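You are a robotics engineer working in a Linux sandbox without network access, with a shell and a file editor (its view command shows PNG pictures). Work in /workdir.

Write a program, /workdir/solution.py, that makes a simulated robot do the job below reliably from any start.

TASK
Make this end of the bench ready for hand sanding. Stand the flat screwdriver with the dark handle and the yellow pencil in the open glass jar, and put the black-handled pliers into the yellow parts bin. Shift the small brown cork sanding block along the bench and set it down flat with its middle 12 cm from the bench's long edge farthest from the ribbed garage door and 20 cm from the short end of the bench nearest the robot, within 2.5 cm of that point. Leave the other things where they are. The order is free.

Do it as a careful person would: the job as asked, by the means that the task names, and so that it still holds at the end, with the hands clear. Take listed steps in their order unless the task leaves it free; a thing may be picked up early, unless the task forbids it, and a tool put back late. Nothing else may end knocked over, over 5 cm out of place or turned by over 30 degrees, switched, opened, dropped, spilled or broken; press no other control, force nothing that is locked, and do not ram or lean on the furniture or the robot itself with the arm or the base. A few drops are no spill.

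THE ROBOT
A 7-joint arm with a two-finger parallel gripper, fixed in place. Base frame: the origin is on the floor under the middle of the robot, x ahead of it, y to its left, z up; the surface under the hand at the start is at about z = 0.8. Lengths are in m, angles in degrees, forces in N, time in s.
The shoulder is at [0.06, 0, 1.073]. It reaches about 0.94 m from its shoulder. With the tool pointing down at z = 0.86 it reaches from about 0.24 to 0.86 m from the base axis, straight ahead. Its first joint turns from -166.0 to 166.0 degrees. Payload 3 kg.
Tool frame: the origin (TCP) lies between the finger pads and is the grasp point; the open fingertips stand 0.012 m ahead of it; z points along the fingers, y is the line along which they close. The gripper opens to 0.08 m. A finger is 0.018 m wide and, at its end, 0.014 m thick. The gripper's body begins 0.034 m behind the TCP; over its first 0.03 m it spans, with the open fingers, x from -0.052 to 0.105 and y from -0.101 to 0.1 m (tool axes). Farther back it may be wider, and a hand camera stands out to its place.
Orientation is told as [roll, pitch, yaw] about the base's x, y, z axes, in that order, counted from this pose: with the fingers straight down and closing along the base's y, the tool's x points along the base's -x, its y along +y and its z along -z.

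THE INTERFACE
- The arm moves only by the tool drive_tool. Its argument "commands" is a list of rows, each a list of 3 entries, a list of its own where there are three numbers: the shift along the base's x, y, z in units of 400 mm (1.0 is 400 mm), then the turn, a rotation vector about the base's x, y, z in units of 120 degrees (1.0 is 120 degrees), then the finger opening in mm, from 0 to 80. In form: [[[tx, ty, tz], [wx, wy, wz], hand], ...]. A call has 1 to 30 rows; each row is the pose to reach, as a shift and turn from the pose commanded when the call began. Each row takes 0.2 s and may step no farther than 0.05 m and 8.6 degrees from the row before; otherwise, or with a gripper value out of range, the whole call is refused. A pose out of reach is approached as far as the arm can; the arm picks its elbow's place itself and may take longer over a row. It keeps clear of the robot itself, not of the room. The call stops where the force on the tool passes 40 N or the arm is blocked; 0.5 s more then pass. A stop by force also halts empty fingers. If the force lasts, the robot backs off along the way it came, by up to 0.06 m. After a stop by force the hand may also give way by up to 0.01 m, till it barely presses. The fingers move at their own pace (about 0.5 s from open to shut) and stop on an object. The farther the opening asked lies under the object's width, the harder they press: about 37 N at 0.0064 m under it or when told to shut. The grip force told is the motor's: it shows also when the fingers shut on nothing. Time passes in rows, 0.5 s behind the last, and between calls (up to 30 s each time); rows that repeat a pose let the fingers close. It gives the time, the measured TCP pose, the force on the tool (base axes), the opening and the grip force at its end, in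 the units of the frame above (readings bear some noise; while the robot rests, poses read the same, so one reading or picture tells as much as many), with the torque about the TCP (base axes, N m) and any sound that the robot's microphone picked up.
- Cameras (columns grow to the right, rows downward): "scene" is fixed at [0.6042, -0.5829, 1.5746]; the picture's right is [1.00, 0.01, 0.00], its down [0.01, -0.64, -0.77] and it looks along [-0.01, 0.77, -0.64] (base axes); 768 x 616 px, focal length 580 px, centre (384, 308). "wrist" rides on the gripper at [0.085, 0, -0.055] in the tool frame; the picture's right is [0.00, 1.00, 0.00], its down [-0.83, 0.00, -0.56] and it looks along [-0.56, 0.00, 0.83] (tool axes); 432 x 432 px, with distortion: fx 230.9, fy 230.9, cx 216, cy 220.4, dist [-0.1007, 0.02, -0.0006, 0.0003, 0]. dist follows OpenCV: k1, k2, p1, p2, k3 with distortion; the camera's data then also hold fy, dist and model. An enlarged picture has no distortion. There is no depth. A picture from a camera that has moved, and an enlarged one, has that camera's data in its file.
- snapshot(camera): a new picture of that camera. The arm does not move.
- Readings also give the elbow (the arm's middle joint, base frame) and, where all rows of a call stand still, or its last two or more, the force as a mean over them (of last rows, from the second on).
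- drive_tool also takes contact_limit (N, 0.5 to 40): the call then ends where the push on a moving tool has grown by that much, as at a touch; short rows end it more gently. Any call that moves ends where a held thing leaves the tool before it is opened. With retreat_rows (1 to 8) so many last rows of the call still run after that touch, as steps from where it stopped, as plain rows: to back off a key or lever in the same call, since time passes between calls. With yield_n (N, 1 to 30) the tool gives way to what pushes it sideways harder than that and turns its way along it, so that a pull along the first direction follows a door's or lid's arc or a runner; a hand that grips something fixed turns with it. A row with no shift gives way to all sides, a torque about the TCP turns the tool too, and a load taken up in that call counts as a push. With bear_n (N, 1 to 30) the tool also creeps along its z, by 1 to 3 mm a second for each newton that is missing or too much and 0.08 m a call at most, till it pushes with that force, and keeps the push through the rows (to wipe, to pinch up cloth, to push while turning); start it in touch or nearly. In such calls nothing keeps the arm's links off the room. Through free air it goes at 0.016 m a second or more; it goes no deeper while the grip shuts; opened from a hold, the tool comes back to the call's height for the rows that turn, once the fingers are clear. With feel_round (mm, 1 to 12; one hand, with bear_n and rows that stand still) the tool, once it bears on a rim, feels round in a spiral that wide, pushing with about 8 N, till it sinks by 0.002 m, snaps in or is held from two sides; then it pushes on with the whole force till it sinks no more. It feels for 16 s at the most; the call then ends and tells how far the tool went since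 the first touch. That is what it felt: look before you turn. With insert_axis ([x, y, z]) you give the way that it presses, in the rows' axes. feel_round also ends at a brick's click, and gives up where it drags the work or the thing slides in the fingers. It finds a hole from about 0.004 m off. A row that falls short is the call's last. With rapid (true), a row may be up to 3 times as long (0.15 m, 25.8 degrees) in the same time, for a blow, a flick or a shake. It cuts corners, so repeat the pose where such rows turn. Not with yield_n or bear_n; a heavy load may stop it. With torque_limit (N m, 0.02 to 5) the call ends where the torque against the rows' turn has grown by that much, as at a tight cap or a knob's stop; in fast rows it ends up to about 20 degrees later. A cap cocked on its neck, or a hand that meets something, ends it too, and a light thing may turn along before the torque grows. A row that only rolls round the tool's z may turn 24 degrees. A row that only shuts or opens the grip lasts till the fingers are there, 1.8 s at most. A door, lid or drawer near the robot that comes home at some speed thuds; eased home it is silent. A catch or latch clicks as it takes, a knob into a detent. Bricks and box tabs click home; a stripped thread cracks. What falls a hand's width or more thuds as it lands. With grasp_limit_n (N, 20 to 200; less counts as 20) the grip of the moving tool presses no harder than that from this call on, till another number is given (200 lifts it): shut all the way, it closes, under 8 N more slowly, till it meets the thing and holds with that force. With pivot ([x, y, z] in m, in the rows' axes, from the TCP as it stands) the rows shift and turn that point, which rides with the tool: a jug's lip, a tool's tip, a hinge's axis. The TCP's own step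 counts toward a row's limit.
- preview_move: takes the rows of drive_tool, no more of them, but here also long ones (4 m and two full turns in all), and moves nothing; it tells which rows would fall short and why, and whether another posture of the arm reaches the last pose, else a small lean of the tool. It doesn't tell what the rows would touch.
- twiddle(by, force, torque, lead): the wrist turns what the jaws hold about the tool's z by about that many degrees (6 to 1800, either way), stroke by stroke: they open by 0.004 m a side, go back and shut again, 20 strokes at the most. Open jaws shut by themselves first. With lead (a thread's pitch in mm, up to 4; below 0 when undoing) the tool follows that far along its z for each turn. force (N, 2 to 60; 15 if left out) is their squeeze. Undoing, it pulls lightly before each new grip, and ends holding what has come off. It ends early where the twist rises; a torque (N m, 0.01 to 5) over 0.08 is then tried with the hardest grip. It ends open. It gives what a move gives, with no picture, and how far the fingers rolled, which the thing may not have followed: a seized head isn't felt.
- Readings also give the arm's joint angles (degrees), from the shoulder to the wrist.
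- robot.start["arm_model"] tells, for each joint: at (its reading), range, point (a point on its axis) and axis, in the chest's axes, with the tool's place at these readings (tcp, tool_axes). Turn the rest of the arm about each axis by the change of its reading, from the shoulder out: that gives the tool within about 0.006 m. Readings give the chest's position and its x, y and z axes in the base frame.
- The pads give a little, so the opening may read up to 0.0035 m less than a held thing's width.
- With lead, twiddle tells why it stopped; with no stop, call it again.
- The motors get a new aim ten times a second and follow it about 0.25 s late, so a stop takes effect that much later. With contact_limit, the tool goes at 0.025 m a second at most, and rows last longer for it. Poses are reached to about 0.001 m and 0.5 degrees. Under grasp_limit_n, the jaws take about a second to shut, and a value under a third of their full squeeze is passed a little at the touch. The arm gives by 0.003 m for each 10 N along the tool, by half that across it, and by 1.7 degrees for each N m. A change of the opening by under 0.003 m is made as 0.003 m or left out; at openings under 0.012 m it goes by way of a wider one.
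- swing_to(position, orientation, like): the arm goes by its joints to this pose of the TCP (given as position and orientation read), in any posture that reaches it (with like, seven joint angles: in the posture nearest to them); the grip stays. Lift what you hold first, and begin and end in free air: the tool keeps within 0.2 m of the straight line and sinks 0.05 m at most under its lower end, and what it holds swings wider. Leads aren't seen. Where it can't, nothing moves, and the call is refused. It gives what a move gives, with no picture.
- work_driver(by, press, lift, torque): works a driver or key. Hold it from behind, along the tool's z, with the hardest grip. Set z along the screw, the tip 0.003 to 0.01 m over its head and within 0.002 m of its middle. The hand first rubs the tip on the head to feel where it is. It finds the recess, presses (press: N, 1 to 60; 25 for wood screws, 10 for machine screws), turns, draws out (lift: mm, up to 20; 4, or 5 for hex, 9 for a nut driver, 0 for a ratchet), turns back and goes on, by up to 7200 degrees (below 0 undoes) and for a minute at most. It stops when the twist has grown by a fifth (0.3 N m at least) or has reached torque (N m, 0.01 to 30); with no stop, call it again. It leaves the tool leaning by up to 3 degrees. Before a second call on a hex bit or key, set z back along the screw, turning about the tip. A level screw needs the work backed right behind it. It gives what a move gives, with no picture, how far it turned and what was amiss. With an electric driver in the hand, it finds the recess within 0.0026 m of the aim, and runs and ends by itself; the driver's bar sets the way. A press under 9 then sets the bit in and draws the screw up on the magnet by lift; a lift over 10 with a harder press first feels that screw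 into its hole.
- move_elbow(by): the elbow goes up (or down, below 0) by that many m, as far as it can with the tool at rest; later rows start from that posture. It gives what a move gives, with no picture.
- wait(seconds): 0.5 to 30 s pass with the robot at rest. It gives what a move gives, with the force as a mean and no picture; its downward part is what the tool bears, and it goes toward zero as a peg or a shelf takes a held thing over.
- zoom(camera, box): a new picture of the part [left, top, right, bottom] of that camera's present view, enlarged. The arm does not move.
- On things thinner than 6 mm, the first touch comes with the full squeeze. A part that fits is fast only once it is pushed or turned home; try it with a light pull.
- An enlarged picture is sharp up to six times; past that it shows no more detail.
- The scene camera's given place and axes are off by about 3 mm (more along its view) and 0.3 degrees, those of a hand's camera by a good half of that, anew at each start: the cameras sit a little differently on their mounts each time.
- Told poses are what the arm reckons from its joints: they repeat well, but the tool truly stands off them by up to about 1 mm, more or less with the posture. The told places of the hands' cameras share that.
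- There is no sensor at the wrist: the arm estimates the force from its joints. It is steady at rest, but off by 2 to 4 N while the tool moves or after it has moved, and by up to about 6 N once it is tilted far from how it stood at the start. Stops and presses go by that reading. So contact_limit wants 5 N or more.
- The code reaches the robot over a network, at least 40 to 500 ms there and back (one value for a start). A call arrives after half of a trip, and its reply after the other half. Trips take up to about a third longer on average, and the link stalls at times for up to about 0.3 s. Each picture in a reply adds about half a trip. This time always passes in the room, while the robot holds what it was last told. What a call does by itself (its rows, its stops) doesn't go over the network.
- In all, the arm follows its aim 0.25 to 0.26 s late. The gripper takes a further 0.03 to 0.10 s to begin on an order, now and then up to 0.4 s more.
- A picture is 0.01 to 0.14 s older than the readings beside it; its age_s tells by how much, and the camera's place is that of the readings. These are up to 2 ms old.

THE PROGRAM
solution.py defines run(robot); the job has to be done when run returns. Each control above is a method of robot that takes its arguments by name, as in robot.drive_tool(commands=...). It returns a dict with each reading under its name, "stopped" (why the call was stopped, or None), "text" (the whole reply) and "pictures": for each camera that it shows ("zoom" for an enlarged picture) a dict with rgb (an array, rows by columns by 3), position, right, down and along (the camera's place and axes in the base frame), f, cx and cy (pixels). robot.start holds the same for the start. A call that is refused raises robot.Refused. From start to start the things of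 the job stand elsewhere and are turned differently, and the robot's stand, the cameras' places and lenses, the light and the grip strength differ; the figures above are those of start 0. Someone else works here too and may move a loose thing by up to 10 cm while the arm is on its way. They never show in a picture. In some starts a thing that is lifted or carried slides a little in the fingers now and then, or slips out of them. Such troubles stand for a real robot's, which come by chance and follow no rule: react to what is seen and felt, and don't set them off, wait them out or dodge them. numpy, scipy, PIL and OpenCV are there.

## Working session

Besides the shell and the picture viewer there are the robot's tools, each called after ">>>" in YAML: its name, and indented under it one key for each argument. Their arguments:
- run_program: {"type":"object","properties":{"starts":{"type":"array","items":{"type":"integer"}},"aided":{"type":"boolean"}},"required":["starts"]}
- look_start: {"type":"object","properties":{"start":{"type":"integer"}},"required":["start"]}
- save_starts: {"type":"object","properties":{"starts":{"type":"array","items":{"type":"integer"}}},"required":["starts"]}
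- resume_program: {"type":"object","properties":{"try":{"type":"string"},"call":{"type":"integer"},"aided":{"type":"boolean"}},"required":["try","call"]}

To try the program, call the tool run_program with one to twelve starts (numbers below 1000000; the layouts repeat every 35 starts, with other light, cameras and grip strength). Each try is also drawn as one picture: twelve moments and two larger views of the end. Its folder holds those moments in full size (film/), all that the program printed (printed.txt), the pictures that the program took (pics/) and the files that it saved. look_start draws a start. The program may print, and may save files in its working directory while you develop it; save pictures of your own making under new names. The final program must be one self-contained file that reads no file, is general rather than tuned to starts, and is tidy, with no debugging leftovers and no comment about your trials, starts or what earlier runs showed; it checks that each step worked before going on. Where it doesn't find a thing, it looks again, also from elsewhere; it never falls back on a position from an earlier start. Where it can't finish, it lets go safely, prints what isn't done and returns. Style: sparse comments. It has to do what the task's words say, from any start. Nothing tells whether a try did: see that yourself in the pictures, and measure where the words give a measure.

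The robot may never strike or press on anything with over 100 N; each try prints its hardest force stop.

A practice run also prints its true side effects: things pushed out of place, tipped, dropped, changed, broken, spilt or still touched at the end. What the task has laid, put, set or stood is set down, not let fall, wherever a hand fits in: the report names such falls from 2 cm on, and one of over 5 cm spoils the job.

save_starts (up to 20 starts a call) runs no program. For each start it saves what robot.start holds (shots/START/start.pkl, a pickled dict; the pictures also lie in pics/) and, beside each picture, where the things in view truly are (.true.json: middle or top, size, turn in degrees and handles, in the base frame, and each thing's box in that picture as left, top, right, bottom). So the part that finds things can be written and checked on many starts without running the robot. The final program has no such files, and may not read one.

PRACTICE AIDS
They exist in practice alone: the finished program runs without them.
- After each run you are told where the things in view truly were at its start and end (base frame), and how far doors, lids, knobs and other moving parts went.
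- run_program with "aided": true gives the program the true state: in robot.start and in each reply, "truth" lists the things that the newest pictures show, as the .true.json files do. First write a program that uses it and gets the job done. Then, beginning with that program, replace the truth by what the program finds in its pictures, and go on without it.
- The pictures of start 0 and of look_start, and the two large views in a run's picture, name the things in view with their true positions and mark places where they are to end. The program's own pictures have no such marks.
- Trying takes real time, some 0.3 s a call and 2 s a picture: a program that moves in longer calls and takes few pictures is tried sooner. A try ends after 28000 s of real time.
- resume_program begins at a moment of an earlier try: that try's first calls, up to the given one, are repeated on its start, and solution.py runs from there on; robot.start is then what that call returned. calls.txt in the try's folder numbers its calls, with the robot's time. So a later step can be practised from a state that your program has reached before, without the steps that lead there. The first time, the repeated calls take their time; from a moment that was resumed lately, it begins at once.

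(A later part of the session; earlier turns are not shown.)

>>> run_program:
  starts: [170,169,160,174,151,154,163,153,145,146,149,172]
  aided: true

```text
start 170: the program ran to its end; ended at 344 s after 159 calls; force stops 0; side effects: pliers was let fall 4 cm into its place; picture: runs/034_start170/film.png
truly, at the start (base frame, m): flat screwdriver middle [0.569, 0.236, 0.813], turned 147.0 degrees; brush jar middle [0.743, -0.174, 0.879], turned -123.0 degrees; pencil middle [0.609, 0.111, 0.804], turned -167.0 degrees; pliers middle [0.325, 0.364, 0.808], turned -21.0 degrees; parts bin middle [0.382, -0.219, 0.862], turned -6.0 degrees; sanding block middle [0.592, 0.369, 0.815], turned 180.0 degrees; bench top top [1.44, -0.021, 0.8], turned 180.0 degrees; sheet sander switch middle [0.337, 0.069, 0.969], slid to 0.0 (shut 0.0, open 0.01); sheet sander middle [0.33, 0.074, 0.883], turned -38.0 degrees; rear paper clamp middle [0.297, 0.13, 0.819], turned to -0.0 degrees (shut 0.0, open 70.0)
truly, at the end (base frame, m): flat screwdriver middle [0.743, -0.173, 0.904], turned 72.0 degrees; brush jar middle [0.743, -0.174, 0.879], turned -123.0 degrees; pencil middle [0.737, -0.176, 0.865], turned 32.0 degrees; pliers middle [0.393, -0.224, 0.812], turned 81.0 degrees; parts bin middle [0.383, -0.216, 0.862], turned -6.0 degrees; sanding block middle [0.421, 0.279, 0.815], turned 180.0 degrees; sheet sander switch middle [0.337, 0.069, 0.969], slid to 0.0 (shut 0.0, open 0.01); rear paper clamp middle [0.297, 0.13, 0.819], turned to -0.0 degrees (shut 0.0, open 70.0); sheet sander middle [0.33, 0.074, 0.883], turned -38.0 degrees; front paper clamp middle [0.44, 0.019, 0.819], turned to -0.0 degrees (shut 0.0, open 70.0)
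truly, parts that move: sheet sander switch slides from 0 (shut) to 10 (open) mm: 0 at the start, 0 to 0 on the way, 0 at the end; rear paper clamp turns from 0 (shut) to 70 (open) degrees: -0 at the start, -0 to -0 on the way, -0 at the end; front paper clamp turns from 0 (shut) to 70 (open) degrees: -0 at the start, -0 to -0 on the way, -0 at the end

start 169: the program ran to its end; ended at 416 s after 209 calls; force stops 0; side effects: none; picture: runs/034_start169/film.png
truly, at the start (base frame, m): flat screwdriver middle [0.518, 0.428, 0.813], turned -168.0 degrees; brush jar middle [0.769, 0.451, 0.879], turned -101.0 degrees; pencil middle [0.635, 0.368, 0.804], turned -122.0 degrees; pliers middle [0.216, 0.327, 0.808], turned 42.0 degrees; parts bin middle [0.8, 0.036, 0.862], turned -59.0 degrees; sanding block middle [0.58, 0.639, 0.815], turned -135.0 degrees; sheet sander switch middle [0.473, 0.146, 0.969], slid to 0.0 (shut 0.0, open 0.01); sheet sander middle [0.464, 0.145, 0.883], turned 7.0 degrees; rear paper clamp middle [0.401, 0.161, 0.819], turned to -0.0 degrees (shut 0.0, open 70.0); front paper clamp middle [0.58, 0.183, 0.819], turned to -0.0 degrees (shut 0.0, open 70.0)
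truly, at the end (base frame, m): flat screwdriver middle [0.772, 0.434, 0.911], turned 130.0 degrees; brush jar middle [0.769, 0.451, 0.879], turned -101.0 degrees; pencil middle [0.783, 0.456, 0.875], turned -23.0 degrees; parts bin middle [0.805, 0.036, 0.862], turned -59.0 degrees; sanding block middle [0.383, 0.353, 0.815], turned 45.0 degrees; rear paper clamp middle [0.401, 0.161, 0.819], turned to -0.0 degrees (shut 0.0, open 70.0); sheet sander middle [0.464, 0.145, 0.883], turned 7.0 degrees; front paper clamp middle [0.58, 0.183, 0.819], turned to -0.0 degrees (shut 0.0, open 70.0)
truly, parts that move: sheet sander switch slides from 0 (shut) to 10 (open) mm: 0 at the start, 0 to 0 on the way, 0 at the end; rear paper clamp turns from 0 (shut) to 70 (open) degrees: -0 at the start, -0 to -0 on the way, -0 at the end; front paper clamp turns from 0 (shut) to 70 (open) degrees: -0 at the start, -0 to -0 on the way, -0 at the end

start 160: the program ran to its end; ended at 317 s after 166 calls; force stops 0; side effects: none; picture: runs/034_start160/film.png
truly, at the start (base frame, m): flat screwdriver middle [0.381, 0.414, 0.813], turned -33.0 degrees; brush jar middle [0.163, 0.586, 0.879], turned 98.0 degrees; pencil middle [0.341, 0.539, 0.804], turned 13.0 degrees; pliers middle [0.653, 0.29, 0.808], turned 171.0 degrees; parts bin middle [0.37, 0.78, 0.862], turned 0.0 degrees; sanding block middle [0.182, 0.403, 0.815], turned 0.0 degrees; bench top top [-0.49, 0.67, 0.8], turned 0.0 degrees; sheet sander switch middle [0.613, 0.581, 0.969], slid to 0.0 (shut 0.0, open 0.01)
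truly, at the end (base frame, m): flat screwdriver middle [0.164, 0.588, 0.904], turned -9.0 degrees; brush jar middle [0.163, 0.586, 0.879], turned 98.0 degrees; pencil middle [0.157, 0.581, 0.871], turned 159.0 degrees; pliers middle [0.368, 0.79, 0.812], turned -117.0 degrees; parts bin middle [0.37, 0.78, 0.862], turned 0.0 degrees; sanding block middle [0.528, 0.37, 0.815], turned 0.0 degrees; bench top top [-0.49, 0.67, 0.8], turned 0.0 degrees; sheet sander switch middle [0.613, 0.581, 0.969], slid to 0.0 (shut 0.0, open 0.01); rear paper clamp middle [0.653, 0.52, 0.819], turned to -0.0 degrees (shut 0.0, open 70.0); sheet sander middle [0.62, 0.575, 0.883], turned 142.0 degrees; front paper clamp middle [0.51, 0.631, 0.819], turned to -0.0 degrees (shut 0.0, open 70.0)
truly, parts that move: sheet sander switch slides from 0 (shut) to 10 (open) mm: 0 at the start, 0 to 0 on the way, 0 at the end; rear paper clamp turns from 0 (shut) to 70 (open) degrees: -0 at the start, -0 to -0 on the way, -0 at the end; front paper clamp turns from 0 (shut) to 70 (open) degrees: -0 at the start, -0 to -0 on the way, -0 at the end

start 174: the program ran to its end; ended at 538 s after 280 calls; force stops 2, the hardest at 40 N; side effects: none; picture: runs/034_start174/film.png
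truly, at the start (base frame, m): flat screwdriver middle [0.414, 0.019, 0.813], turned -123.0 degrees; brush jar middle [0.665, 0.238, 0.879], turned -180.0 degrees; pencil middle [0.539, 0.059, 0.804], turned -77.0 degrees; pliers middle [0.303, -0.22, 0.808], turned 44.0 degrees; parts bin middle [0.899, -0.041, 0.862], turned 8.0 degrees; sanding block middle [0.569, 0.209, 0.815], turned -90.0 degrees; bench top top [0.67, 0.89, 0.8], turned -90.0 degrees
truly, at the end (base frame, m): flat screwdriver middle [0.666, 0.237, 0.903], turned -65.0 degrees; brush jar middle [0.665, 0.238, 0.879], turned -180.0 degrees; pencil middle [0.658, 0.24, 0.871], turned 160.0 degrees; pliers middle [0.909, -0.052, 0.812], turned 127.0 degrees; parts bin middle [0.899, -0.041, 0.862], turned 9.0 degrees; sanding block middle [0.371, -0.131, 0.815], turned -90.0 degrees; bench top top [0.67, 0.89, 0.8], turned -90.0 degrees; sheet sander switch middle [0.581, -0.213, 0.969], slid to 0.0 (shut 0.0, open 0.01); rear paper clamp middle [0.52, -0.253, 0.819], turned to -0.0 degrees (shut 0.0, open 70.0); sheet sander middle [0.575, -0.22, 0.883], turned 52.0 degrees; front paper clamp middle [0.631, -0.11, 0.819], turned to -0.0 degrees (shut 0.0, open 70.0)
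truly, parts that move: sheet sander switch slides from 0 (shut) to 10 (open) mm: 0 at the start, 0 to 0 on the way, 0 at the end; front paper clamp turns from 0 (shut) to 70 (open) degrees: -0 at the start, -0 to -0 on the way, -0 at the end; rear paper clamp turns from 0 (shut) to 70 (open) degrees: -0 at the start, -0 to -0 on the way, -0 at the end
pliers: the pliers slipped out of the fingers
pliers: the pliers slipped out of the fingers
pliers: cannot see the pliers in the bin

start 151: the program ran to its end; ended at 369 s after 184 calls; force stops 0; side effects: none; picture: runs/034_start151/film.png
truly, at the start (base frame, m): flat screwdriver middle [0.527, -0.012, 0.813], turned -78.0 degrees; brush jar middle [0.471, 0.249, 0.879], turned 39.0 degrees; pencil middle [0.587, 0.105, 0.804], turned -32.0 degrees; pliers middle [0.674, -0.256, 0.808], turned 92.0 degrees; parts bin middle [0.723, 0.293, 0.862], turned -71.0 degrees; sanding block middle [0.425, -0.094, 0.815], turned -45.0 degrees; bench top top [0.092, 0.785, 0.8], turned -45.0 degrees
truly, at the end (base frame, m): flat screwdriver middle [0.472, 0.251, 0.904], turned -19.0 degrees; brush jar middle [0.471, 0.249, 0.879], turned 39.0 degrees; pencil middle [0.47, 0.252, 0.865], turned -103.0 degrees; pliers middle [0.728, 0.283, 0.812], turned 22.0 degrees; parts bin middle [0.726, 0.295, 0.862], turned -71.0 degrees; sanding block middle [0.603, -0.15, 0.815], turned 135.0 degrees; bench top top [0.092, 0.785, 0.8], turned -45.0 degrees; sheet sander switch middle [0.809, -0.058, 0.969], slid to 0.0 (shut 0.0, open 0.01); rear paper clamp middle [0.794, -0.129, 0.819], turned to -0.0 degrees (shut 0.0, open 70.0); sheet sander middle [0.81, -0.067, 0.883], turned 97.0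 degrees; front paper clamp middle [0.772, 0.05, 0.819], turned to -0.0 degrees (shut 0.0, open 70.0)
truly, parts that move: sheet sander switch slides from 0 (shut) to 10 (open) mm: 0 at the start, 0 to 0 on the way, 0 at the end; rear paper clamp turns from 0 (shut) to 70 (open) degrees: -0 at the start, -0 to -0 on the way, -0 at the end; front paper clamp turns from 0 (shut) to 70 (open) degrees: -0 at the start, -0 to -0 on the way, -0 at the end

start 154: the program ran to its end; ended at 503 s after 268 calls; force stops 0; side effects: none; picture: runs/034_start154/film.png
truly, at the start (base frame, m): flat screwdriver middle [0.42, 0.235, 0.813], turned -78.0 degrees; brush jar middle [0.434, 0.482, 0.879], turned -134.0 degrees; pencil middle [0.481, 0.352, 0.804], turned -32.0 degrees; pliers middle [0.544, -0.009, 0.808], turned 175.0 degrees; parts bin middle [0.605, 0.559, 0.862], turned -145.0 degrees; sanding block middle [0.273, 0.412, 0.815], turned -45.0 degrees; bench top top [-0.014, 1.032, 0.8], turned -45.0 degrees; long mitred rail middle [0.281, 0.586, 0.819], turned 43.0 degrees
truly, at the end (base frame, m): flat screwdriver middle [0.423, 0.482, 0.909], turned -13.0 degrees; brush jar middle [0.434, 0.482, 0.879], turned -134.0 degrees; pencil middle [0.438, 0.49, 0.866], turned 110.0 degrees; pliers middle [0.589, 0.579, 0.812], turned -66.0 degrees; parts bin middle [0.604, 0.56, 0.862], turned -145.0 degrees; sanding block middle [0.495, 0.101, 0.815], turned 135.0 degrees; bench top top [-0.014, 1.032, 0.8], turned -45.0 degrees; sheet sander switch middle [0.703, 0.19, 0.969], slid to 0.0 (shut 0.0, open 0.01); rear paper clamp middle [0.687, 0.118, 0.819], turned to -0.0 degrees (shut 0.0, open 70.0); sheet sander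 middle [0.704, 0.181, 0.883], turned 97.0 degrees; front paper clamp middle [0.665, 0.298, 0.819], turned to -0.0 degrees (shut 0.0, open 70.0)
truly, parts that move: sheet sander switch slides from 0 (shut) to 10 (open) mm: 0 at the start, 0 to 0 on the way, 0 at the end; front paper clamp turns from 0 (shut) to 70 (open) degrees: -0 at the start, -0 to -0 on the way, -0 at the end; rear paper clamp turns from 0 (shut) to 70 (open) degrees: -0 at the start, -0 to -0 on the way, -0 at the end
pencil: the pencil slipped out of the fingers
pencil: the pencil slipped out of the fingers
block: the block slipped out of the fingers

start 163: the program ran to its end; ended at 332 s after 180 calls; force stops 0; side effects: none; picture: runs/034_start163/film.png
truly, at the start (base frame, m): flat screwdriver middle [0.381, 0.414, 0.813], turned -33.0 degrees; brush jar middle [0.16, 0.569, 0.879], turned 7.0 degrees; pencil middle [0.341, 0.539, 0.804], turned 13.0 degrees; pliers middle [0.641, 0.322, 0.808], turned 147.0 degrees; parts bin middle [0.281, 0.758, 0.862], turned -68.0 degrees; sanding block middle [0.352, 0.296, 0.815], turned 0.0 degrees
truly, at the end (base frame, m): flat screwdriver middle [0.16, 0.567, 0.904], turned -169.0 degrees; brush jar middle [0.16, 0.569, 0.879], turned 7.0 degrees; pencil middle [0.162, 0.561, 0.871], turned 146.0 degrees; pliers middle [0.276, 0.765, 0.812], turned -160.0 degrees; parts bin middle [0.28, 0.758, 0.862], turned -68.0 degrees; sanding block middle [0.528, 0.371, 0.815], turned 0.0 degrees; sheet sander switch middle [0.613, 0.581, 0.969], slid to 0.0 (shut 0.0, open 0.01); rear paper clamp middle [0.653, 0.52, 0.819], turned to -0.0 degrees (shut 0.0, open 70.0); sheet sander middle [0.62, 0.575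, 0.883], turned 142.0 degrees; front paper clamp middle [0.51, 0.631, 0.819], turned to -0.0 degrees (shut 0.0, open 70.0)
truly, parts that move: sheet sander switch slides from 0 (shut) to 10 (open) mm: 0 at the start, 0 to 0 on the way, 0 at the end; front paper clamp turns from 0 (shut) to 70 (open) degrees: -0 at the start, -0 to -0 on the way, -0 at the end; rear paper clamp turns from 0 (shut) to 70 (open) degrees: -0 at the start, -0 to -0 on the way, -0 at the end

start 153: the program ran to its end; ended at 432 s after 229 calls; force stops 0; side effects: none; picture: runs/034_start153/film.png
truly, at the start (base frame, m): flat screwdriver middle [0.597, -0.012, 0.813], turned -78.0 degrees; brush jar middle [0.643, 0.33, 0.879], turned -158.0 degrees; pencil middle [0.657, 0.105, 0.804], turned -32.0 degrees; pliers middle [0.696, -0.287, 0.808], turned -31.0 degrees; parts bin middle [0.877, 0.273, 0.862], turned -44.0 degrees; sanding block middle [0.502, 0.202, 0.815], turned -45.0 degrees
truly, at the end (base frame, m): flat screwdriver middle [0.641, 0.331, 0.904], turned 124.0 degrees; brush jar middle [0.643, 0.33, 0.879], turned -158.0 degrees; pencil middle [0.632, 0.33, 0.873], turned -37.0 degrees; pliers middle [0.876, 0.259, 0.812], turned -167.0 degrees; parts bin middle [0.877, 0.272, 0.862], turned -44.0 degrees; sanding block middle [0.673, -0.148, 0.815], turned 136.0 degrees; sheet sander switch middle [0.879, -0.057, 0.969], slid to 0.0 (shut 0.0, open 0.01); rear paper clamp middle [0.864, -0.129, 0.819], turned to -0.0 degrees (shut 0.0, open 70.0); sheet sander middle [0.881, -0.066, 0.883], turned 97.0 degrees; front paper clamp middle [0.842, 0.051, 0.819], turned to -0.0 degrees (shut 0.0, open 70.0)
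truly, parts that move: sheet sander switch slides from 0 (shut) to 10 (open) mm: 0 at the start, 0 to 0 on the way, 0 at the end; rear paper clamp turns from 0 (shut) to 70 (open) degrees: -0 at the start, -0 to -0 on the way, -0 at the end; front paper clamp turns from 0 (shut) to 70 (open) degrees: -0 at the start, -0 to -0 on the way, -0 at the end
pencil: the pencil slipped out of the fingers
pliers: the pliers slipped out of the fingers

start 145: the program ran to its end; ended at 273 s after 144 calls; force stops 0; side effects: none; picture: runs/034_start145/film.png
truly, at the start (base frame, m): flat screwdriver middle [0.589, 0.216, 0.813], turned -168.0 degrees; brush jar middle [0.867, 0.003, 0.879], turned -143.0 degrees; pencil middle [0.706, 0.156, 0.804], turned -122.0 degrees; pliers middle [0.345, 0.113, 0.808], turned 101.0 degrees; parts bin middle [0.813, -0.266, 0.862], turned 11.0 degrees; sanding block middle [0.599, 0.4, 0.815], turned -135.0 degrees; bench top top [1.386, 0.651, 0.8], turned -135.0 degrees
truly, at the end (base frame, m): flat screwdriver middle [0.866, 0.004, 0.904], turned 131.0 degrees; brush jar middle [0.867, 0.003, 0.879], turned -143.0 degrees; pencil middle [0.874, 0.009, 0.872], turned -25.0 degrees; pliers middle [0.822, -0.272, 0.812], turned 119.0 degrees; parts bin middle [0.809, -0.259, 0.862], turned 11.0 degrees; sanding block middle [0.455, 0.141, 0.815], turned -135.0 degrees; sheet sander switch middle [0.543, -0.066, 0.969], slid to 0.0 (shut 0.0, open 0.01); rear paper clamp middle [0.472, -0.051, 0.819], turned to -0.0 degrees (shut 0.0, open 70.0); sheet sander middle [0.534, -0.067, 0.883], turned 7.0 degrees; front paper clamp middle [0.651, -0.029, 0.819], turned to -0.0 degrees (shut 0.0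, open 70.0)
truly, parts that move: sheet sander switch slides from 0 (shut) to 10 (open) mm: 0 at the start, 0 to 0 on the way, 0 at the end; front paper clamp turns from 0 (shut) to 70 (open) degrees: -0 at the start, -0 to -0 on the way, -0 at the end; rear paper clamp turns from 0 (shut) to 70 (open) degrees: -0 at the start, -0 to -0 on the way, -0 at the end

start 146: the program ran to its end; ended at 607 s after 304 calls; force stops 0; side effects: bench pliers was dropped, not set down; pliers was let fall 15 cm into its place; picture: runs/034_start146/film.png
truly, at the start (base frame, m): flat screwdriver middle [0.164, 0.669, 0.813], turned -123.0 degrees; brush jar middle [0.434, 0.836, 0.879], turned -20.0 degrees; pencil middle [0.289, 0.709, 0.804], turned -77.0 degrees; pliers middle [0.154, 0.428, 0.808], turned 83.0 degrees; parts bin middle [0.674, 0.634, 0.862], turned -56.0 degrees; sanding block middle [0.026, 0.685, 0.815], turned -90.0 degrees; bench top top [0.42, 1.54, 0.8], turned -90.0 degrees
truly, at the end (base frame, m): flat screwdriver middle [0.436, 0.833, 0.904], turned -118.0 degrees; brush jar middle [0.434, 0.836, 0.879], turned -20.0 degrees; pencil middle [0.42, 0.83, 0.874], turned 50.0 degrees; pliers middle [0.211, 0.476, 0.823], turned 120.0 degrees; parts bin middle [0.674, 0.634, 0.862], turned -56.0 degrees; sanding block middle [0.12, 0.52, 0.815], turned -91.0 degrees; bench top top [0.42, 1.54, 0.8], turned -90.0 degrees; sheet sander switch middle [0.331, 0.437, 0.969], slid to 0.0 (shut 0.0, open 0.01); sheet sander middle [0.325, 0.43, 0.883], turned 52.0 degrees; front paper clamp middle [0.381, 0.54, 0.819], turned to -0.0 degrees (shut 0.0, open 70.0)
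truly, parts that move: sheet sander switch slides from 0 (shut) to 10 (open) mm: 0 at the start, 0 to 0 on the way, 0 at the end; front paper clamp turns from 0 (shut) to 70 (open) degrees: -0 at the start, -0 to -0 on the way, -0 at the end; rear paper clamp turns from 0 (shut) to 70 (open) degrees: -0 at the start, -0 to -0 on the way, -0 at the end
pliers: the pliers slipped out of the fingers
pliers: the pliers slipped out of the fingers
pliers: the pliers slipped out of the fingers
pliers: cannot see the pliers in the bin
pliers: cannot see the pliers in the bin
pliers: cannot see the pliers in the bin
Not done: the pliers.

start 149: the program ran to its end; ended at 437 s after 216 calls; force stops 0; side effects: none; picture: runs/034_start149/film.png
truly, at the start (base frame, m): flat screwdriver middle [0.331, 0.464, 0.813], turned -33.0 degrees; brush jar middle [0.124, 0.753, 0.879], turned 84.0 degrees; pencil middle [0.291, 0.589, 0.804], turned 13.0 degrees; pliers middle [0.478, 0.332, 0.808], turned -2.0 degrees; parts bin middle [0.359, 0.871, 0.862], turned 78.0 degrees; sanding block middle [0.101, 0.385, 0.815], turned 0.0 degrees
truly, at the end (base frame, m): flat screwdriver middle [0.135, 0.743, 0.91], turned 138.0 degrees; brush jar middle [0.124, 0.753, 0.879], turned 84.0 degrees; pencil middle [0.121, 0.767, 0.874], turned -3.0 degrees; pliers middle [0.384, 0.893, 0.812], turned -178.0 degrees; parts bin middle [0.36, 0.872, 0.862], turned 78.0 degrees; sanding block middle [0.478, 0.422, 0.815], turned 0.0 degrees; sheet sander switch middle [0.563, 0.631, 0.969], slid to 0.0 (shut 0.0, open 0.01); rear paper clamp middle [0.603, 0.57, 0.819], turned to -0.0 degrees (shut 0.0, open 70.0); sheet sander middle [0.57, 0.625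, 0.883], turned 142.0 degrees; front paper clamp middle [0.46, 0.681, 0.819], turned to -0.0 degrees (shut 0.0, open 70.0)
truly, parts that move: sheet sander switch slides from 0 (shut) to 10 (open) mm: 0 at the start, 0 to 0 on the way, 0 at the end; rear paper clamp turns from 0 (shut) to 70 (open) degrees: -0 at the start, -0 to -0 on the way, -0 at the end; front paper clamp turns from 0 (shut) to 70 (open) degrees: -0 at the start, -0 to -0 on the way, -0 at the end

start 172: the program ran to its end; ended at 316 s after 167 calls; force stops 0; side effects: none; picture: runs/034_start172/film.png
truly, at the start (base frame, m): flat screwdriver middle [0.414, 0.019, 0.813], turned -123.0 degrees; brush jar middle [0.746, 0.193, 0.879], turned 107.0 degrees; pencil middle [0.539, 0.059, 0.804], turned -77.0 degrees; pliers middle [0.287, -0.218, 0.808], turned -70.0 degrees; parts bin middle [0.904, -0.041, 0.862], turned -167.0 degrees; sanding block middle [0.393, 0.192, 0.815], turned -90.0 degrees; bench top top [0.67, 0.89, 0.8], turned -90.0 degrees
truly, at the end (base frame, m): flat screwdriver middle [0.746, 0.194, 0.904], turned 95.0 degrees; brush jar middle [0.746, 0.193, 0.879], turned 107.0 degrees; pencil middle [0.739, 0.201, 0.872], turned 35.0 degrees; pliers middle [0.902, -0.022, 0.812], turned 136.0 degrees; parts bin middle [0.902, -0.039, 0.862], turned -167.0 degrees; sanding block middle [0.369, -0.128, 0.815], turned 90.0 degrees; bench top top [0.67, 0.89, 0.8], turned -90.0 degrees; sheet sander switch middle [0.581, -0.213, 0.969], slid to 0.0 (shut 0.0, open 0.01); rear paper clamp middle [0.52, -0.253, 0.819], turned to -0.0 degrees (shut 0.0, open 70.0); sheet sander middle [0.575, -0.22, 0.883], turned 52.0 degrees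; front paper clamp middle [0.631, -0.11, 0.819], turned to -0.0 degrees (shut 0.0, open 70.0)
truly, parts that move: sheet sander switch slides from 0 (shut) to 10 (open) mm: 0 at the start, 0 to 0 on the way, 0 at the end; front paper clamp turns from 0 (shut) to 70 (open) degrees: -0 at the start, -0 to -0 on the way, -0 at the end; rear paper clamp turns from 0 (shut) to 70 (open) degrees: -0 at the start, -0 to -0 on the way, -0 at the end
```

```bash
cd /workdir/dev; python3 sum.py 034 | sed 's/stopped in row \([0-9]*\): the held thing left the tool; the commanded pose is now the measured one/LEFT \1/' | grep -v '^ *$' | cut -c1-700
```

```text
034_start145 SURVEY T:pen P (g0 l1) C 0.68 T:pli P (g0 l1) {75 [63 -0 24] 15 -> [65 -0 14] 4} <75 parts bin 8> [drop 47 t1] C 2.31 T:scr P (g0 l3) C 0.35 T:blo L (g0 l8)  cpu 38 MB 230
034_start146 SURVEY T:pen L (g0 l10) T:pen P (g0 l1) C 0.77 T:pli 
    ##95  op 0.0 pliers t1 inhand [ 25. -17.  54.] LEFT 3 
    !!96 PRINT pliers: the pliers slipped out of the fingers
    ASIDE SURVEY T:pli 
    ##124  op 0.0 pliers t1 inhand [47. -8. 74.] LEFT 3 
    !!125 PRINT pliers: the pliers slipped out of the fingers
    ASIDE SURVEY T:scr L (g0 l8) T:scr P {181 [65 -0 41] 33 -> [66 -0 39] 33} (g0 l5) C 0.57 T:pli 
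    ##209  op 0.0 pliers t145 inhand [-98. -53. 189.] stopped in row 11: the held thing left the tool; the commanded pose is now the measured on 
    !!210 PRINT pliers: the pliers slipped out of the fingers
    ASIDE SURVEY C 0.00 0.00 0.00 
    !!228 PRINT pliers: cannot see the pliers in the bin
    ASIDE SURVEY T:blo L (g0 l15) <269 sanding bloc 1> C 0.00 0.00 0.00 
    !!280 PRINT pliers: cannot see the pliers in the bin
    ASIDE SURVEY C 0.00 0.00 0.00 
    !!300 PRINT pliers: cannot see the pliers in the bin
    ASIDE 
    !!300 PRINT Not done: the pliers.
     cpu 100 MB 290
034_start149 SURVEY T:pen L (g0 l9) T:pen P (g0 l1) C 0.72 T:pli L (g0 l8) T:pli P (g0 l3) <148 pliers 63> C 4.45 T:scr P {172 [69 0 42] 33 -> [68 0 46] 35} (g0 l2) C 0.54 T:blo L (g0 l8)  cpu 60 MB 306
034_start151 SURVEY T:pen L (g0 l8) T:pen P (g0 l1) C 0.72 T:pli {102 [44 -0 52] 42 -> [25 2 67] 61} P (g0 l1) {113 [25 2 67] 61 -> [46 2 54] 40} [drop 42 t1] C 2.80 T:scr {135 [72 -0 22] 18 -> [69 -0 15] 16} P (g0 l4) C 0.67 T:blo L (g0 l8)  cpu 51 MB 236
034_start153 SURVEY T:pen L (g0 l8) T:pen 
    ##55  op 0.0 pencil t90 inhand [-31. -15. 104.] LEFT 4 
    !!56 PRINT pencil: the pencil slipped out of the fingers
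    ASIDE SURVEY T:pen P (g0 l1) C 0.7 T:pli P 
    ##122  op 0.0 pliers t168 inhand [168. -39. 240.] LEFT 5 
    !!123 PRINT pliers: the pliers slipped out of the fingers
    ASIDE SURVEY T:pli {152 [-62  0 25] 165 -> [-60  0 28] 162} P (g0 l11) [drop 55 t179] C 3.61 T:scr P (g0 l7) {193 [65 -0 42] 33 -> [66 -0 35] 32} C 0.42 T:blo L {219 [ 1 0 18] 0 -> [-1 0 18] -0} (g0 l8)  cpu 72 MB 267
034_start154 SURVEY T:pen L (g0 l8) T:pen 
    ##55  op 0.0 pencil t90 inhand [-20.  -3. 102.] LEFT 4 
    !!56 PRINT pencil: the pencil slipped out of the fingers
    ASIDE SURVEY T:pen 
    ##84  op 0.0 pencil t90 inhand [-44.   1. 109.] LEFT 5 
    !!85 PRINT pencil: the pencil slipped out of the fingers
    ASIDE SURVEY T:pli P (g0 l8) <130 pliers 43> C 9.98 T:scr {149 [71 -0 22] 18 -> [73 -0 28] 19} P (g0 l1) C 0.69 T:pen {181 [34 0 52] 46 -> [27 0 58] 53} P (g0 l0) C 0.56 0.5 0.6 T:blo 
    ##219  op 0.0 block t0 inhand [-17.  77. 180.] LEFT 9 
    !!220 PRINT block: the block slipped out of the fingers
    ASIDE SURVEY T:blo L (g0 l8)  cpu 83 MB 280
034_start160 SURVEY T:pen L (g0 l8) T:pen P (g0 l1) C 0.71 T:pli P (g0 l1) [drop 52 t1] C 4.44 T:scr P (g0 l1) C 0.66 T:blo L (g0 l8)  cpu 41 MB 229
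034_start163 SURVEY T:pen L {43 [-0 0 10] 0 -> [-3 0 7] 0} (g0 l8) T:pen P (g0 l0) C 0.82 T:pli P (g0 l1) {111 [-54  0 41] 150 -> [-56  0 33] 159} [drop 41 t1] C 2.76 T:scr P {136 [64 0 41] 33 -> [65 0 40] 32} (g0 l1) C 0.57 T:blo L (g0 l8)  cpu 48 MB 308
034_start169 SURVEY T:pen L (g0 l9) T:pen P (g0 l1) C 0.7 T:pli L (g0 l7) T:pli {121 [44 -0 52] 42 -> [19 1 69] 68} P (g0 l0) {135 [19 1 69] 68 -> [54 1 45] 31} [drop 53 t1] C 1.18 5.19 T:scr P {164 [73 0 22] 18 -> [76 0 19] 16} (g0 l1) C 0.61 T:blo L (g0 l8)  cpu 61 MB 229
034_start170 SURVEY T:pen P (g0 l0) C 0.78 T:pli P {81 [45 -0 52] 42 -> [45 1 54] 42} (g0 l1) {86 [45 1 54] 42 -> [51 1 44] 32} [drop 38 t1] C 4.23 T:scr P (g0 l1) C 0.16 0.34 T:blo L (g0 l8)  cpu 41 MB 233
034_start172 SURVEY T:pen P (g0 l1) C 0.65 0.72 T:pli L (g0 l8) T:pli {92 [-63  0 25] 165 -> [-61  0 24] 167} P (g0 l1) {100 [-61  0 24] 167 -> [-62  2 17] 174} [drop 51 t1] C 5.50 T:scr P (g0 l2) C 0.38 T:blo L (g0 l8)  cpu 45 MB 230
034_start174 SURVEY T:pen L (g0 l7) T:pen P (g0 l0) C 0.55 0.59 T:pli 
    ##90  op 0.0 pliers t1 inhand [ 96.  -1. 160.] LEFT 8 
    !!91 PRINT pliers: the pliers slipped out of the fingers
    ASIDE SURVEY T:pli 
    ##113  op 0.0756  stopped in row 9: the force on the tool passed its limit at 40 N (the readings are from af 
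    ##121  op 0.0 pliers t7 inhand [ 95.   9. 157.] LEFT 8 
    !!122 PRINT pliers: the pliers slipped out of the fingers
    ASIDE SURVEY T:scr P (g0 l7) C 0.6 C 0.00 0.00 0.00 
    !!171 PRINT pliers: cannot see the pliers in the bin
    ASIDE SURVEY T:pli 
    ##193  op 0.0762  stopped in row 9: the force on the tool passed its limit at 40 N (the readings are from af 
    {201 [-15 -0  3] -160 -> [-18 -1  2] -161} L (g0 l9) T:pli P {234 [-63  0 24] 165 -> [-62 -1 23] 168} (g0 l4) {243 [-62 -1 23] 168 -> [-62 -1 17] 173} [drop 54 t1] C 6.36 T:blo L (g0 l8)  cpu 93 MB 272
```

```bash
cd /workdir; cat src/g_things.py
```

```text
# ---------------------------------------------------------------- finding things

class Tubes:
    """A part made of balls (x, y, z, radius) that are strung along axes."""

    def __init__(self, cue, balls, axes=(1.0, 0, 0), ends=(), weight=1.0):
        self.cue, self.weight, self.ends = cue, weight, ends
        self.points, self.radii = balls[:, :3], balls[:, 3:]
        self.axes = np.broadcast_to(axes, self.points.shape)
        self.halo = max(0.005, 0.5 * self.radii.mean())

    def edges(self, poses, eye, reach):
        """Points just inside and just outside the outline seen from the eye, by pose and side."""
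        centres = apply(poses, self.points)[:, None]
        axes = (self.axes @ np.swapaxes(poses[:, :3, :3], 1, 2))[:, None]
        across = np.cross(axes, unit(centres - eye))
        end_on = np.linalg.norm(across, axis=-1, keepdims=True) < 0.35
        across = np.where(end_on, np.nan, unit(across)) * np.array([1, -1])[:, None, None]
        inside = [centres + np.maximum(self.radii - reach, 0) * across]
        outside = [centres + (self.radii + reach) * across]
        for end in self.ends:
            way = (reach + 0.002) * np.array([np.sign(end), 0, 0])
            tips = np.tile(self.points[np.abs(self.points[:, 0] - end) < 0.0021], (2, 2, 1))
            inside.append(apply(poses[:, None], tips - way))
            outside.append(apply(poses[:, None], tips + way))
        return np.concatenate(inside, 2), np.concatenate(outside, 2)

    def distance(self, x, y):
        return np.min([np.hypot(x - p[0], y - p[1]) - r for p, r in zip(self.points, self.radii)], axis=0)


class Hull:
    """A convex part, given by its corners."""

    def __init__(self, cue, points, weight=1.0):
        self.cue, self.points, self.weight, self.halo = cue, points, weight, 0.014

    def edges(self, poses, eye, reach):
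        eye = apply(np.linalg.inv(poses[0]), eye[None])[0]
        rays = self.points - eye
        ahead = unit(rays.mean(0))
        right = unit(np.cross(ahead, [0.3, 0.9, 0.1]))
        seen = rays @ np.array([right, np.cross(ahead, right)]).T / np.maximum(rays @ ahead, 1e-3)[:, None]
        outline = self.points[cv2.convexHull(seen.astype(np.float32), returnPoints=False)[:, 0]]
        inside, outside = [], []
        for a, b in zip(outline, np.roll(outline, 1, 0)):
            count = int(np.linalg.norm(b - a) / 0.005) + 1
            line = a + (np.arange(count)[:, None] + 0.5) / count * (b - a)
            across = unit(np.cross(b - a, a - eye))
            across *= reach * np.sign(across @ (a - self.points.mean(0)))
            inside.append(line - across)
            outside.append(line + across)
        return apply(poses, np.vstack(inside))[:, None], apply(poses, np.vstack(outside))[:, None]

    def distance(self, x, y):
        planes = spatial.ConvexHull(self.points[:, :2]).equations
        return np.max([a * x + b * y + c for a, b, c in planes], axis=0)


def corners(*levels):
    return np.array([(x, y, z) for z, x0, x1, y0, y1 in levels for x in (x0, x1) for y in (y0, y1)])


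def section(tool, low, high):
    return np.insert(tool.balls[(tool.balls[:, 0] >= low) & (tool.balls[:, 0] <= high)], 2, 0, axis=1)


PARTS = {
    "bin": [Hull("plastic", corners((0, -0.111, 0.111, -0.068, 0.068), (BIN_HEIGHT, -0.116, 0.116, -0.075, 0.075)))],
    "sander": [Hull("rust", corners((0.02, -0.058, 0.118, -0.055, 0.055), (0.046, -0.05, 0.116, -0.055, 0.055))),
               Hull("grey", corners((0.133, -0.014, 0.114, -0.03, 0.03), (0.164, -0.013, 0.11, -0.031, 0.031))),
               Hull("grey", corners((0.134, -0.105, -0.03, -0.015, 0.015), (0.161, -0.079, -0.02, -0.015, 0.015)),
                    weight=0.5)],
    "jar": [Tubes("gold", np.c_[0.0435 * circle(48) + 0.1417 * UP, np.full(48, 0.0015)], np.cross(UP, circle(48))),
            Hull("glass", np.vstack([0.047 * circle(24) + z * UP for z in (0.004, 0.13)]))],
    "block": [Hull("cork", corners(*[(z, -0.0545, 0.0545, -0.0315, 0.0315) for z in (0, 0.027)]))],
    "screwdriver": [Tubes("dark", section(SCREWDRIVER, -1, 0), ends=(-0.1075,)),
                    Tubes("dark", section(SCREWDRIVER, 0.01, 0.1))],
    "pliers": [Tubes("dark", section(PLIERS, -1, 0.012), ends=(-0.0865,)),
               Hull("steel", corners((0, 0.032, 0.072, -0.0125, 0.0125), (0.004, 0.032, 0.086, -0.006, 0.006)), 0.5)],
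    "pencil": [Tubes("pencil", section(PENCIL, -0.059, 0.058), ends=(-0.0575, 0.057))],
}
HIDING = {"bin": [1.04 * PARTS["bin"][0].points], "block": [1.06 * PARTS["block"][0].points],
          "sander": [corners((0, *box[:4]), (box[4], *box[:4])) for box in SANDER_BOXES[:4]]}
SYMMETRIC = ("pencil", "block", "bin")
CONVINCING = {"bin": 0.35, "sander": 0.18, "jar": 0.17, "block": 0.3,
              "screwdriver": 0.29, "pliers": 0.29, "pencil": 0.5}
SEEN_INSIDE = {"pencil": 0.45, "screwdriver": 0.22, "pliers": 0.012}


class Finder:
    """Looks for one thing in some views, in which the tall things that may hide it are blanked out."""

    def __init__(self, name, views, others):
        self.name, self.views, self.parts = name, views, PARTS[name]
        self.weights = np.array([part.weight for part in self.parts])
        solids = [apply(pose, solid) for other, pose in others.items() if other != name
                  for solid in HIDING.get(other, ())]
        cues = {part.cue for part in self.parts} | ({"rust", "steel"} if name == "pencil" else set())
        self.layers = [{cue: view.cue(cue, solids) for cue in cues} for view in views]

    def contrasts(self, poses, reach):
        """By part and pose: how well the outline shows, and how much of it is in sight."""
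        totals, amounts = np.zeros((2, len(self.parts), len(poses)))
        for view, layer in zip(self.views, self.layers):
            sharp = view.sharpness(poses[0, :3, 3])
            for k, part in enumerate(self.parts):
                inside, outside = (view.sample(layer[part.cue], points)
                                   for points in part.edges(poses, view.pose[:3, 3], reach + 0.0006 / sharp))
                steps = np.clip(inside - outside, -0.5, 1)
                step = 0.7 * steps.min(1) + 0.3 * steps.max(1)
                totals[k] += sharp * np.nansum(step, 1) / step.shape[1]
                amounts[k] += sharp * np.isfinite(step).mean(1)
        return totals / (amounts + 0.15), amounts

    def score(self, poses, size):
        return self.weights @ self.contrasts(poses, 0.0008 * size)[0] / self.weights.sum()

    def likeness(self, pose):
        means = self.contrasts(pose[None], 0.002)[0][:, 0]
        likeness = np.average(means, weights=self.weights) / 2 + means.min() / 2
        if self.name in TOOLS:  # unlike the edge of something long, a tool does not go on past its ends
            likeness -= 0.6 * self.contrasts(pose @ shift([-0.125, 0.125]), 0.002)[0][0].max(initial=0.15) - 0.09
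        return likeness

    def in_sight(self, pose):
        return self.contrasts(pose[None], 0.002)[1].min()

    def fit(self, pose):
        """The best pose on the bench near a guess, and its likeness."""
        rounds = {"bin": (20, 10), "sander": (20, 10), "block": (9,)}.get(self.name, ()) + (4, 2, 1, 0.5)
        pose = polish(self.score, pose, slide, (0.001, 0.001, 0.01 * (self.name != "jar")), rounds)
        if self.name == "pencil":
            pose = max((pose, pose @ turn("z", np.pi)), key=self.eraser)
        return pose, self.likeness(pose)

    def eraser(self, pose):
        rubber, ferrule = (apply(pose, shift(span(*xs, 0.001))[:, :3, 3])
                           for xs in ((-0.073, -0.067), (-0.066, -0.059)))
        return sum(np.nansum(view.sample(layer["rust"], rubber)) + np.nansum(view.sample(layer["steel"], ferrule))
                   for view, layer in zip(self.views, self.layers))

    def top_view(self, part, grid):
        height = (resting(self.name)[2, 3] + part.points[:, 2].mean()) * UP
        total, amount = np.zeros((2,) + grid.points.shape[:2], np.float32)
        for view, layer in zip(self.views, self.layers):
            value = view.sample(masked_blur(layer[part.cue], 1), grid.points + height)
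            if part.cue == "dark":
                value = np.clip(value - masked_blur(value, 0.03 / grid.cell), 0, 0.4)
            weight = np.isfinite(value) * view.sharpness(grid.points)
            total += np.nan_to_num(value) * weight
            amount += weight
        return (total / (amount + 0.05)) ** (4 if self.name == "bin" else 1)

    def candidates(self, grid, count):
        """The poses on a grid in the bench frame at which the top view is most like the thing."""
        half = int(0.14 / grid.cell)
        x, y = np.meshgrid(*[np.arange(-half, half + 1) * grid.cell] * 2)
        matches = []
        for part in self.parts:
            image, distance = self.top_view(part, grid), part.distance(x, y)
            inside, halo = distance < 0.0005, (distance > 0.002) & (distance < 0.002 + part.halo)
            for side in (halo & (y > 0), halo & (y < 0)) if part.cue == "dark" else (halo,):
                matches.append((image, (inside / inside.sum() - side / side.sum()).astype(np.float32)))
        on_bench = (grid.xs > 0.012) & (np.abs(grid.ys[:, None]) < BENCH_WIDTH / 2 - 0.012)
        around = np.ones((2 * int(0.015 / grid.cell) + 1,) * 2, np.uint8)
        peaks = []
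        for angle in np.arange(0, 1 if self.name == "jar" else 180 if self.name in SYMMETRIC else 360, 4.0):
            spin = cv2.getRotationMatrix2D((half, half), -angle, 1)
            each = [cv2.filter2D(image, -1, cv2.warpAffine(kernel, spin, kernel.shape), borderType=cv2.BORDER_CONSTANT)
                    for image, kernel in matches]
            score = np.where(on_bench, np.mean(each, 0) + np.min(each, 0), np.float32(-9))
            r, c = np.nonzero(on_bench & (score == cv2.dilate(score, around)))
            peaks += sorted(zip(score[r, c], grid.xs[c], grid.ys[r], [angle] * len(r)))[-count:]
        peaks = np.array(sorted(peaks, reverse=True)).reshape(-1, 4)
        for _ in range(count):
            if len(peaks):
                _, x, y, angle = peaks[0]
                yield grid.pose @ shift(x, y) @ turn("z", np.radians(angle)) @ resting(self.name)
                near = np.abs(peaks[:, 1:3] - (x, y)).max(1) < 0.03
                peaks = peaks[~near | (np.abs((peaks[:, 3] - angle + 180) % 360 - 180) > 40)]

    def search(self, bench, middle=(0.4, 0.0), reach=0.5, count=4):
        """The best pose in a square of the bench, and its likeness."""
        xs, ys = np.add.outer(middle, (-reach, reach))
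        grid = Grid(bench, xs, ys, 0.002 if self.name in TOOLS or self.name == "jar" else 0.004)
        best = (None, -np.inf)
        for k, guess in enumerate(self.candidates(grid, 3 * count)):
            if k >= count and best[1] > 1.4 * CONVINCING[self.name]:
                break
            best = max(best, self.fit(guess), key=lambda found: found[1])
        return best

    def track(self, bench, known):
        """The best pose near a known one, or farther off if someone has moved the thing."""
        pose, likeness = self.fit(known)
        if likeness < 1.7 * CONVINCING[self.name]:
            far, far_likeness = self.search(bench, (np.linalg.inv(bench) @ known)[:2, 3], 0.22, 2)
            if far_likeness > likeness + 0.08 and apart(far, known)[0] < 0.16:
                pose, likeness = far, far_likeness
        if self.name == "jar":
            pose = flat(*pose[:2, 3], heading(known))
        elif self.name in ("block", "bin") and pose[:3, 0] @ known[:3, 0] < 0:
            pose = pose @ turn("z", np.pi)
        return pose, likeness

    def in_hand(self, tool, hold):
        """The hold that the pictures show: a thing may slide between the pads, a tool may turn, pliers may skew too."""
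        pads, known = tool @ shift(z=PAD_Z), tool @ np.linalg.inv(hold)
        turns, swings = self.name in TOOLS, self.name == "pliers"

        def moves(pose, offsets):
            along = shift(*(offsets[:, :1] * pose[:3, 0] + offsets[:, 1:2] * pose[:3, 2]).T)
            skew = shift(*pads_of(hold)) @ turn("z", offsets[:, 3]) @ shift(*-pads_of(hold))
            return pads @ turn("y", offsets[:, 2]) @ np.linalg.inv(pads) @ along @ pose @ skew

        def score(poses, size):
            slid = np.linalg.norm((np.linalg.inv(poses) @ pads)[:, :3, 3] - pads_of(hold), axis=1)
            turned = (poses[:, :3, 0] - known[:3, 0]) @ tool[:3, :3] * [not swings, 1, not swings]
            return self.score(poses, size) - 5 * slid - 0.6 * np.linalg.norm(turned, axis=1)

        slides = span(-0.016, 0.016, 0.004)
        angles, skews = np.radians(span(-100, 100, 2) if turns else [0]), np.radians([0, -5, 5] if swings else [0])
        guesses = moves(known, np.hstack([combos([0, -0.01, 0.01], [0], angles, skews),
                                          combos(slides, slides, [0], [0])]).T)
        fits = np.array([polish(score, guess, moves, (0.001, 0.0007, 0.008 * turns, 0.008 * swings), (3, 1.5, 0.7))
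                         for guess in (known, guesses[np.argmax(score(guesses, 4))])])
        before, after = score(known[None], 2)[0], score(fits, 2)
        best = fits[np.argmax(after)]
        sight = self.contrasts(np.array([known, best]), 0.002)[1][0].min()  # the palm may hide all but the handle
        if after.max() > max(0.2, before + 0.08, before / 0.8) and sight > 0.3:
            return np.linalg.inv(best) @ tool
        return hold

    def in_jar(self, jar):
        """How well the views show the tool leaning in the jar."""
        bearing, lean, foot, side = combos(np.radians(np.arange(0, 360, 8)), np.radians([10, 17, 23, 30]),
                                           (-0.04, -0.025), (-0.02, 0, 0.02))
        poses = (jar @ turn("z", bearing) @ shift(foot, side, JAR_FLOOR) @ turn("y", np.pi / 2 + lean)
                 @ shift(-TOOLS[self.name].reach))

        def moves(pose, offsets):
            return (pose @ shift(0, offsets[:, 0], offsets[:, 1]) @ turn("y", offsets[:, 2]) @ turn("z", offsets[:, 3]))

        fits = [polish(self.score, pose, moves, (0.001, 0.001, 0.015, 0.015), (4, 2, 1))
                for pose in poses[np.argsort(self.score(poses, 5))[-3:]]]
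        return max(((pose, self.likeness(pose)) for pose in fits), key=lambda found: found[1])

    def dark_share(self, pose):
        """The share of the bin's inside that something dark covers; what shows through its low end is left out."""
        rim = Grid(pose @ shift(z=BIN_HEIGHT), (-0.1, 0.1), (-0.06, 0.06), 0.002).points
        shares = [0.0]
        for view, layer in zip(self.views, self.layers):
            rays = rim - view.pose[:3, 3]
            lower = apply(np.linalg.inv(pose), rim + rays * (BIN_LIP - BIN_HEIGHT) / rays[..., 2:])
            plastic = np.where(np.abs(lower[..., 0]) < 0.095, view.sample(layer["plastic"], rim), np.nan)
            if view.distortion is not None and (plastic > 0.7).mean() > 0.15:
                light = view.sample(view.light, rim)
                dark = (plastic < 0.3) & (light < np.median(light[plastic > 0.7]) - 0.3)
                shares.append(dark.sum() / np.isfinite(plastic).sum())
        return max(shares)
```

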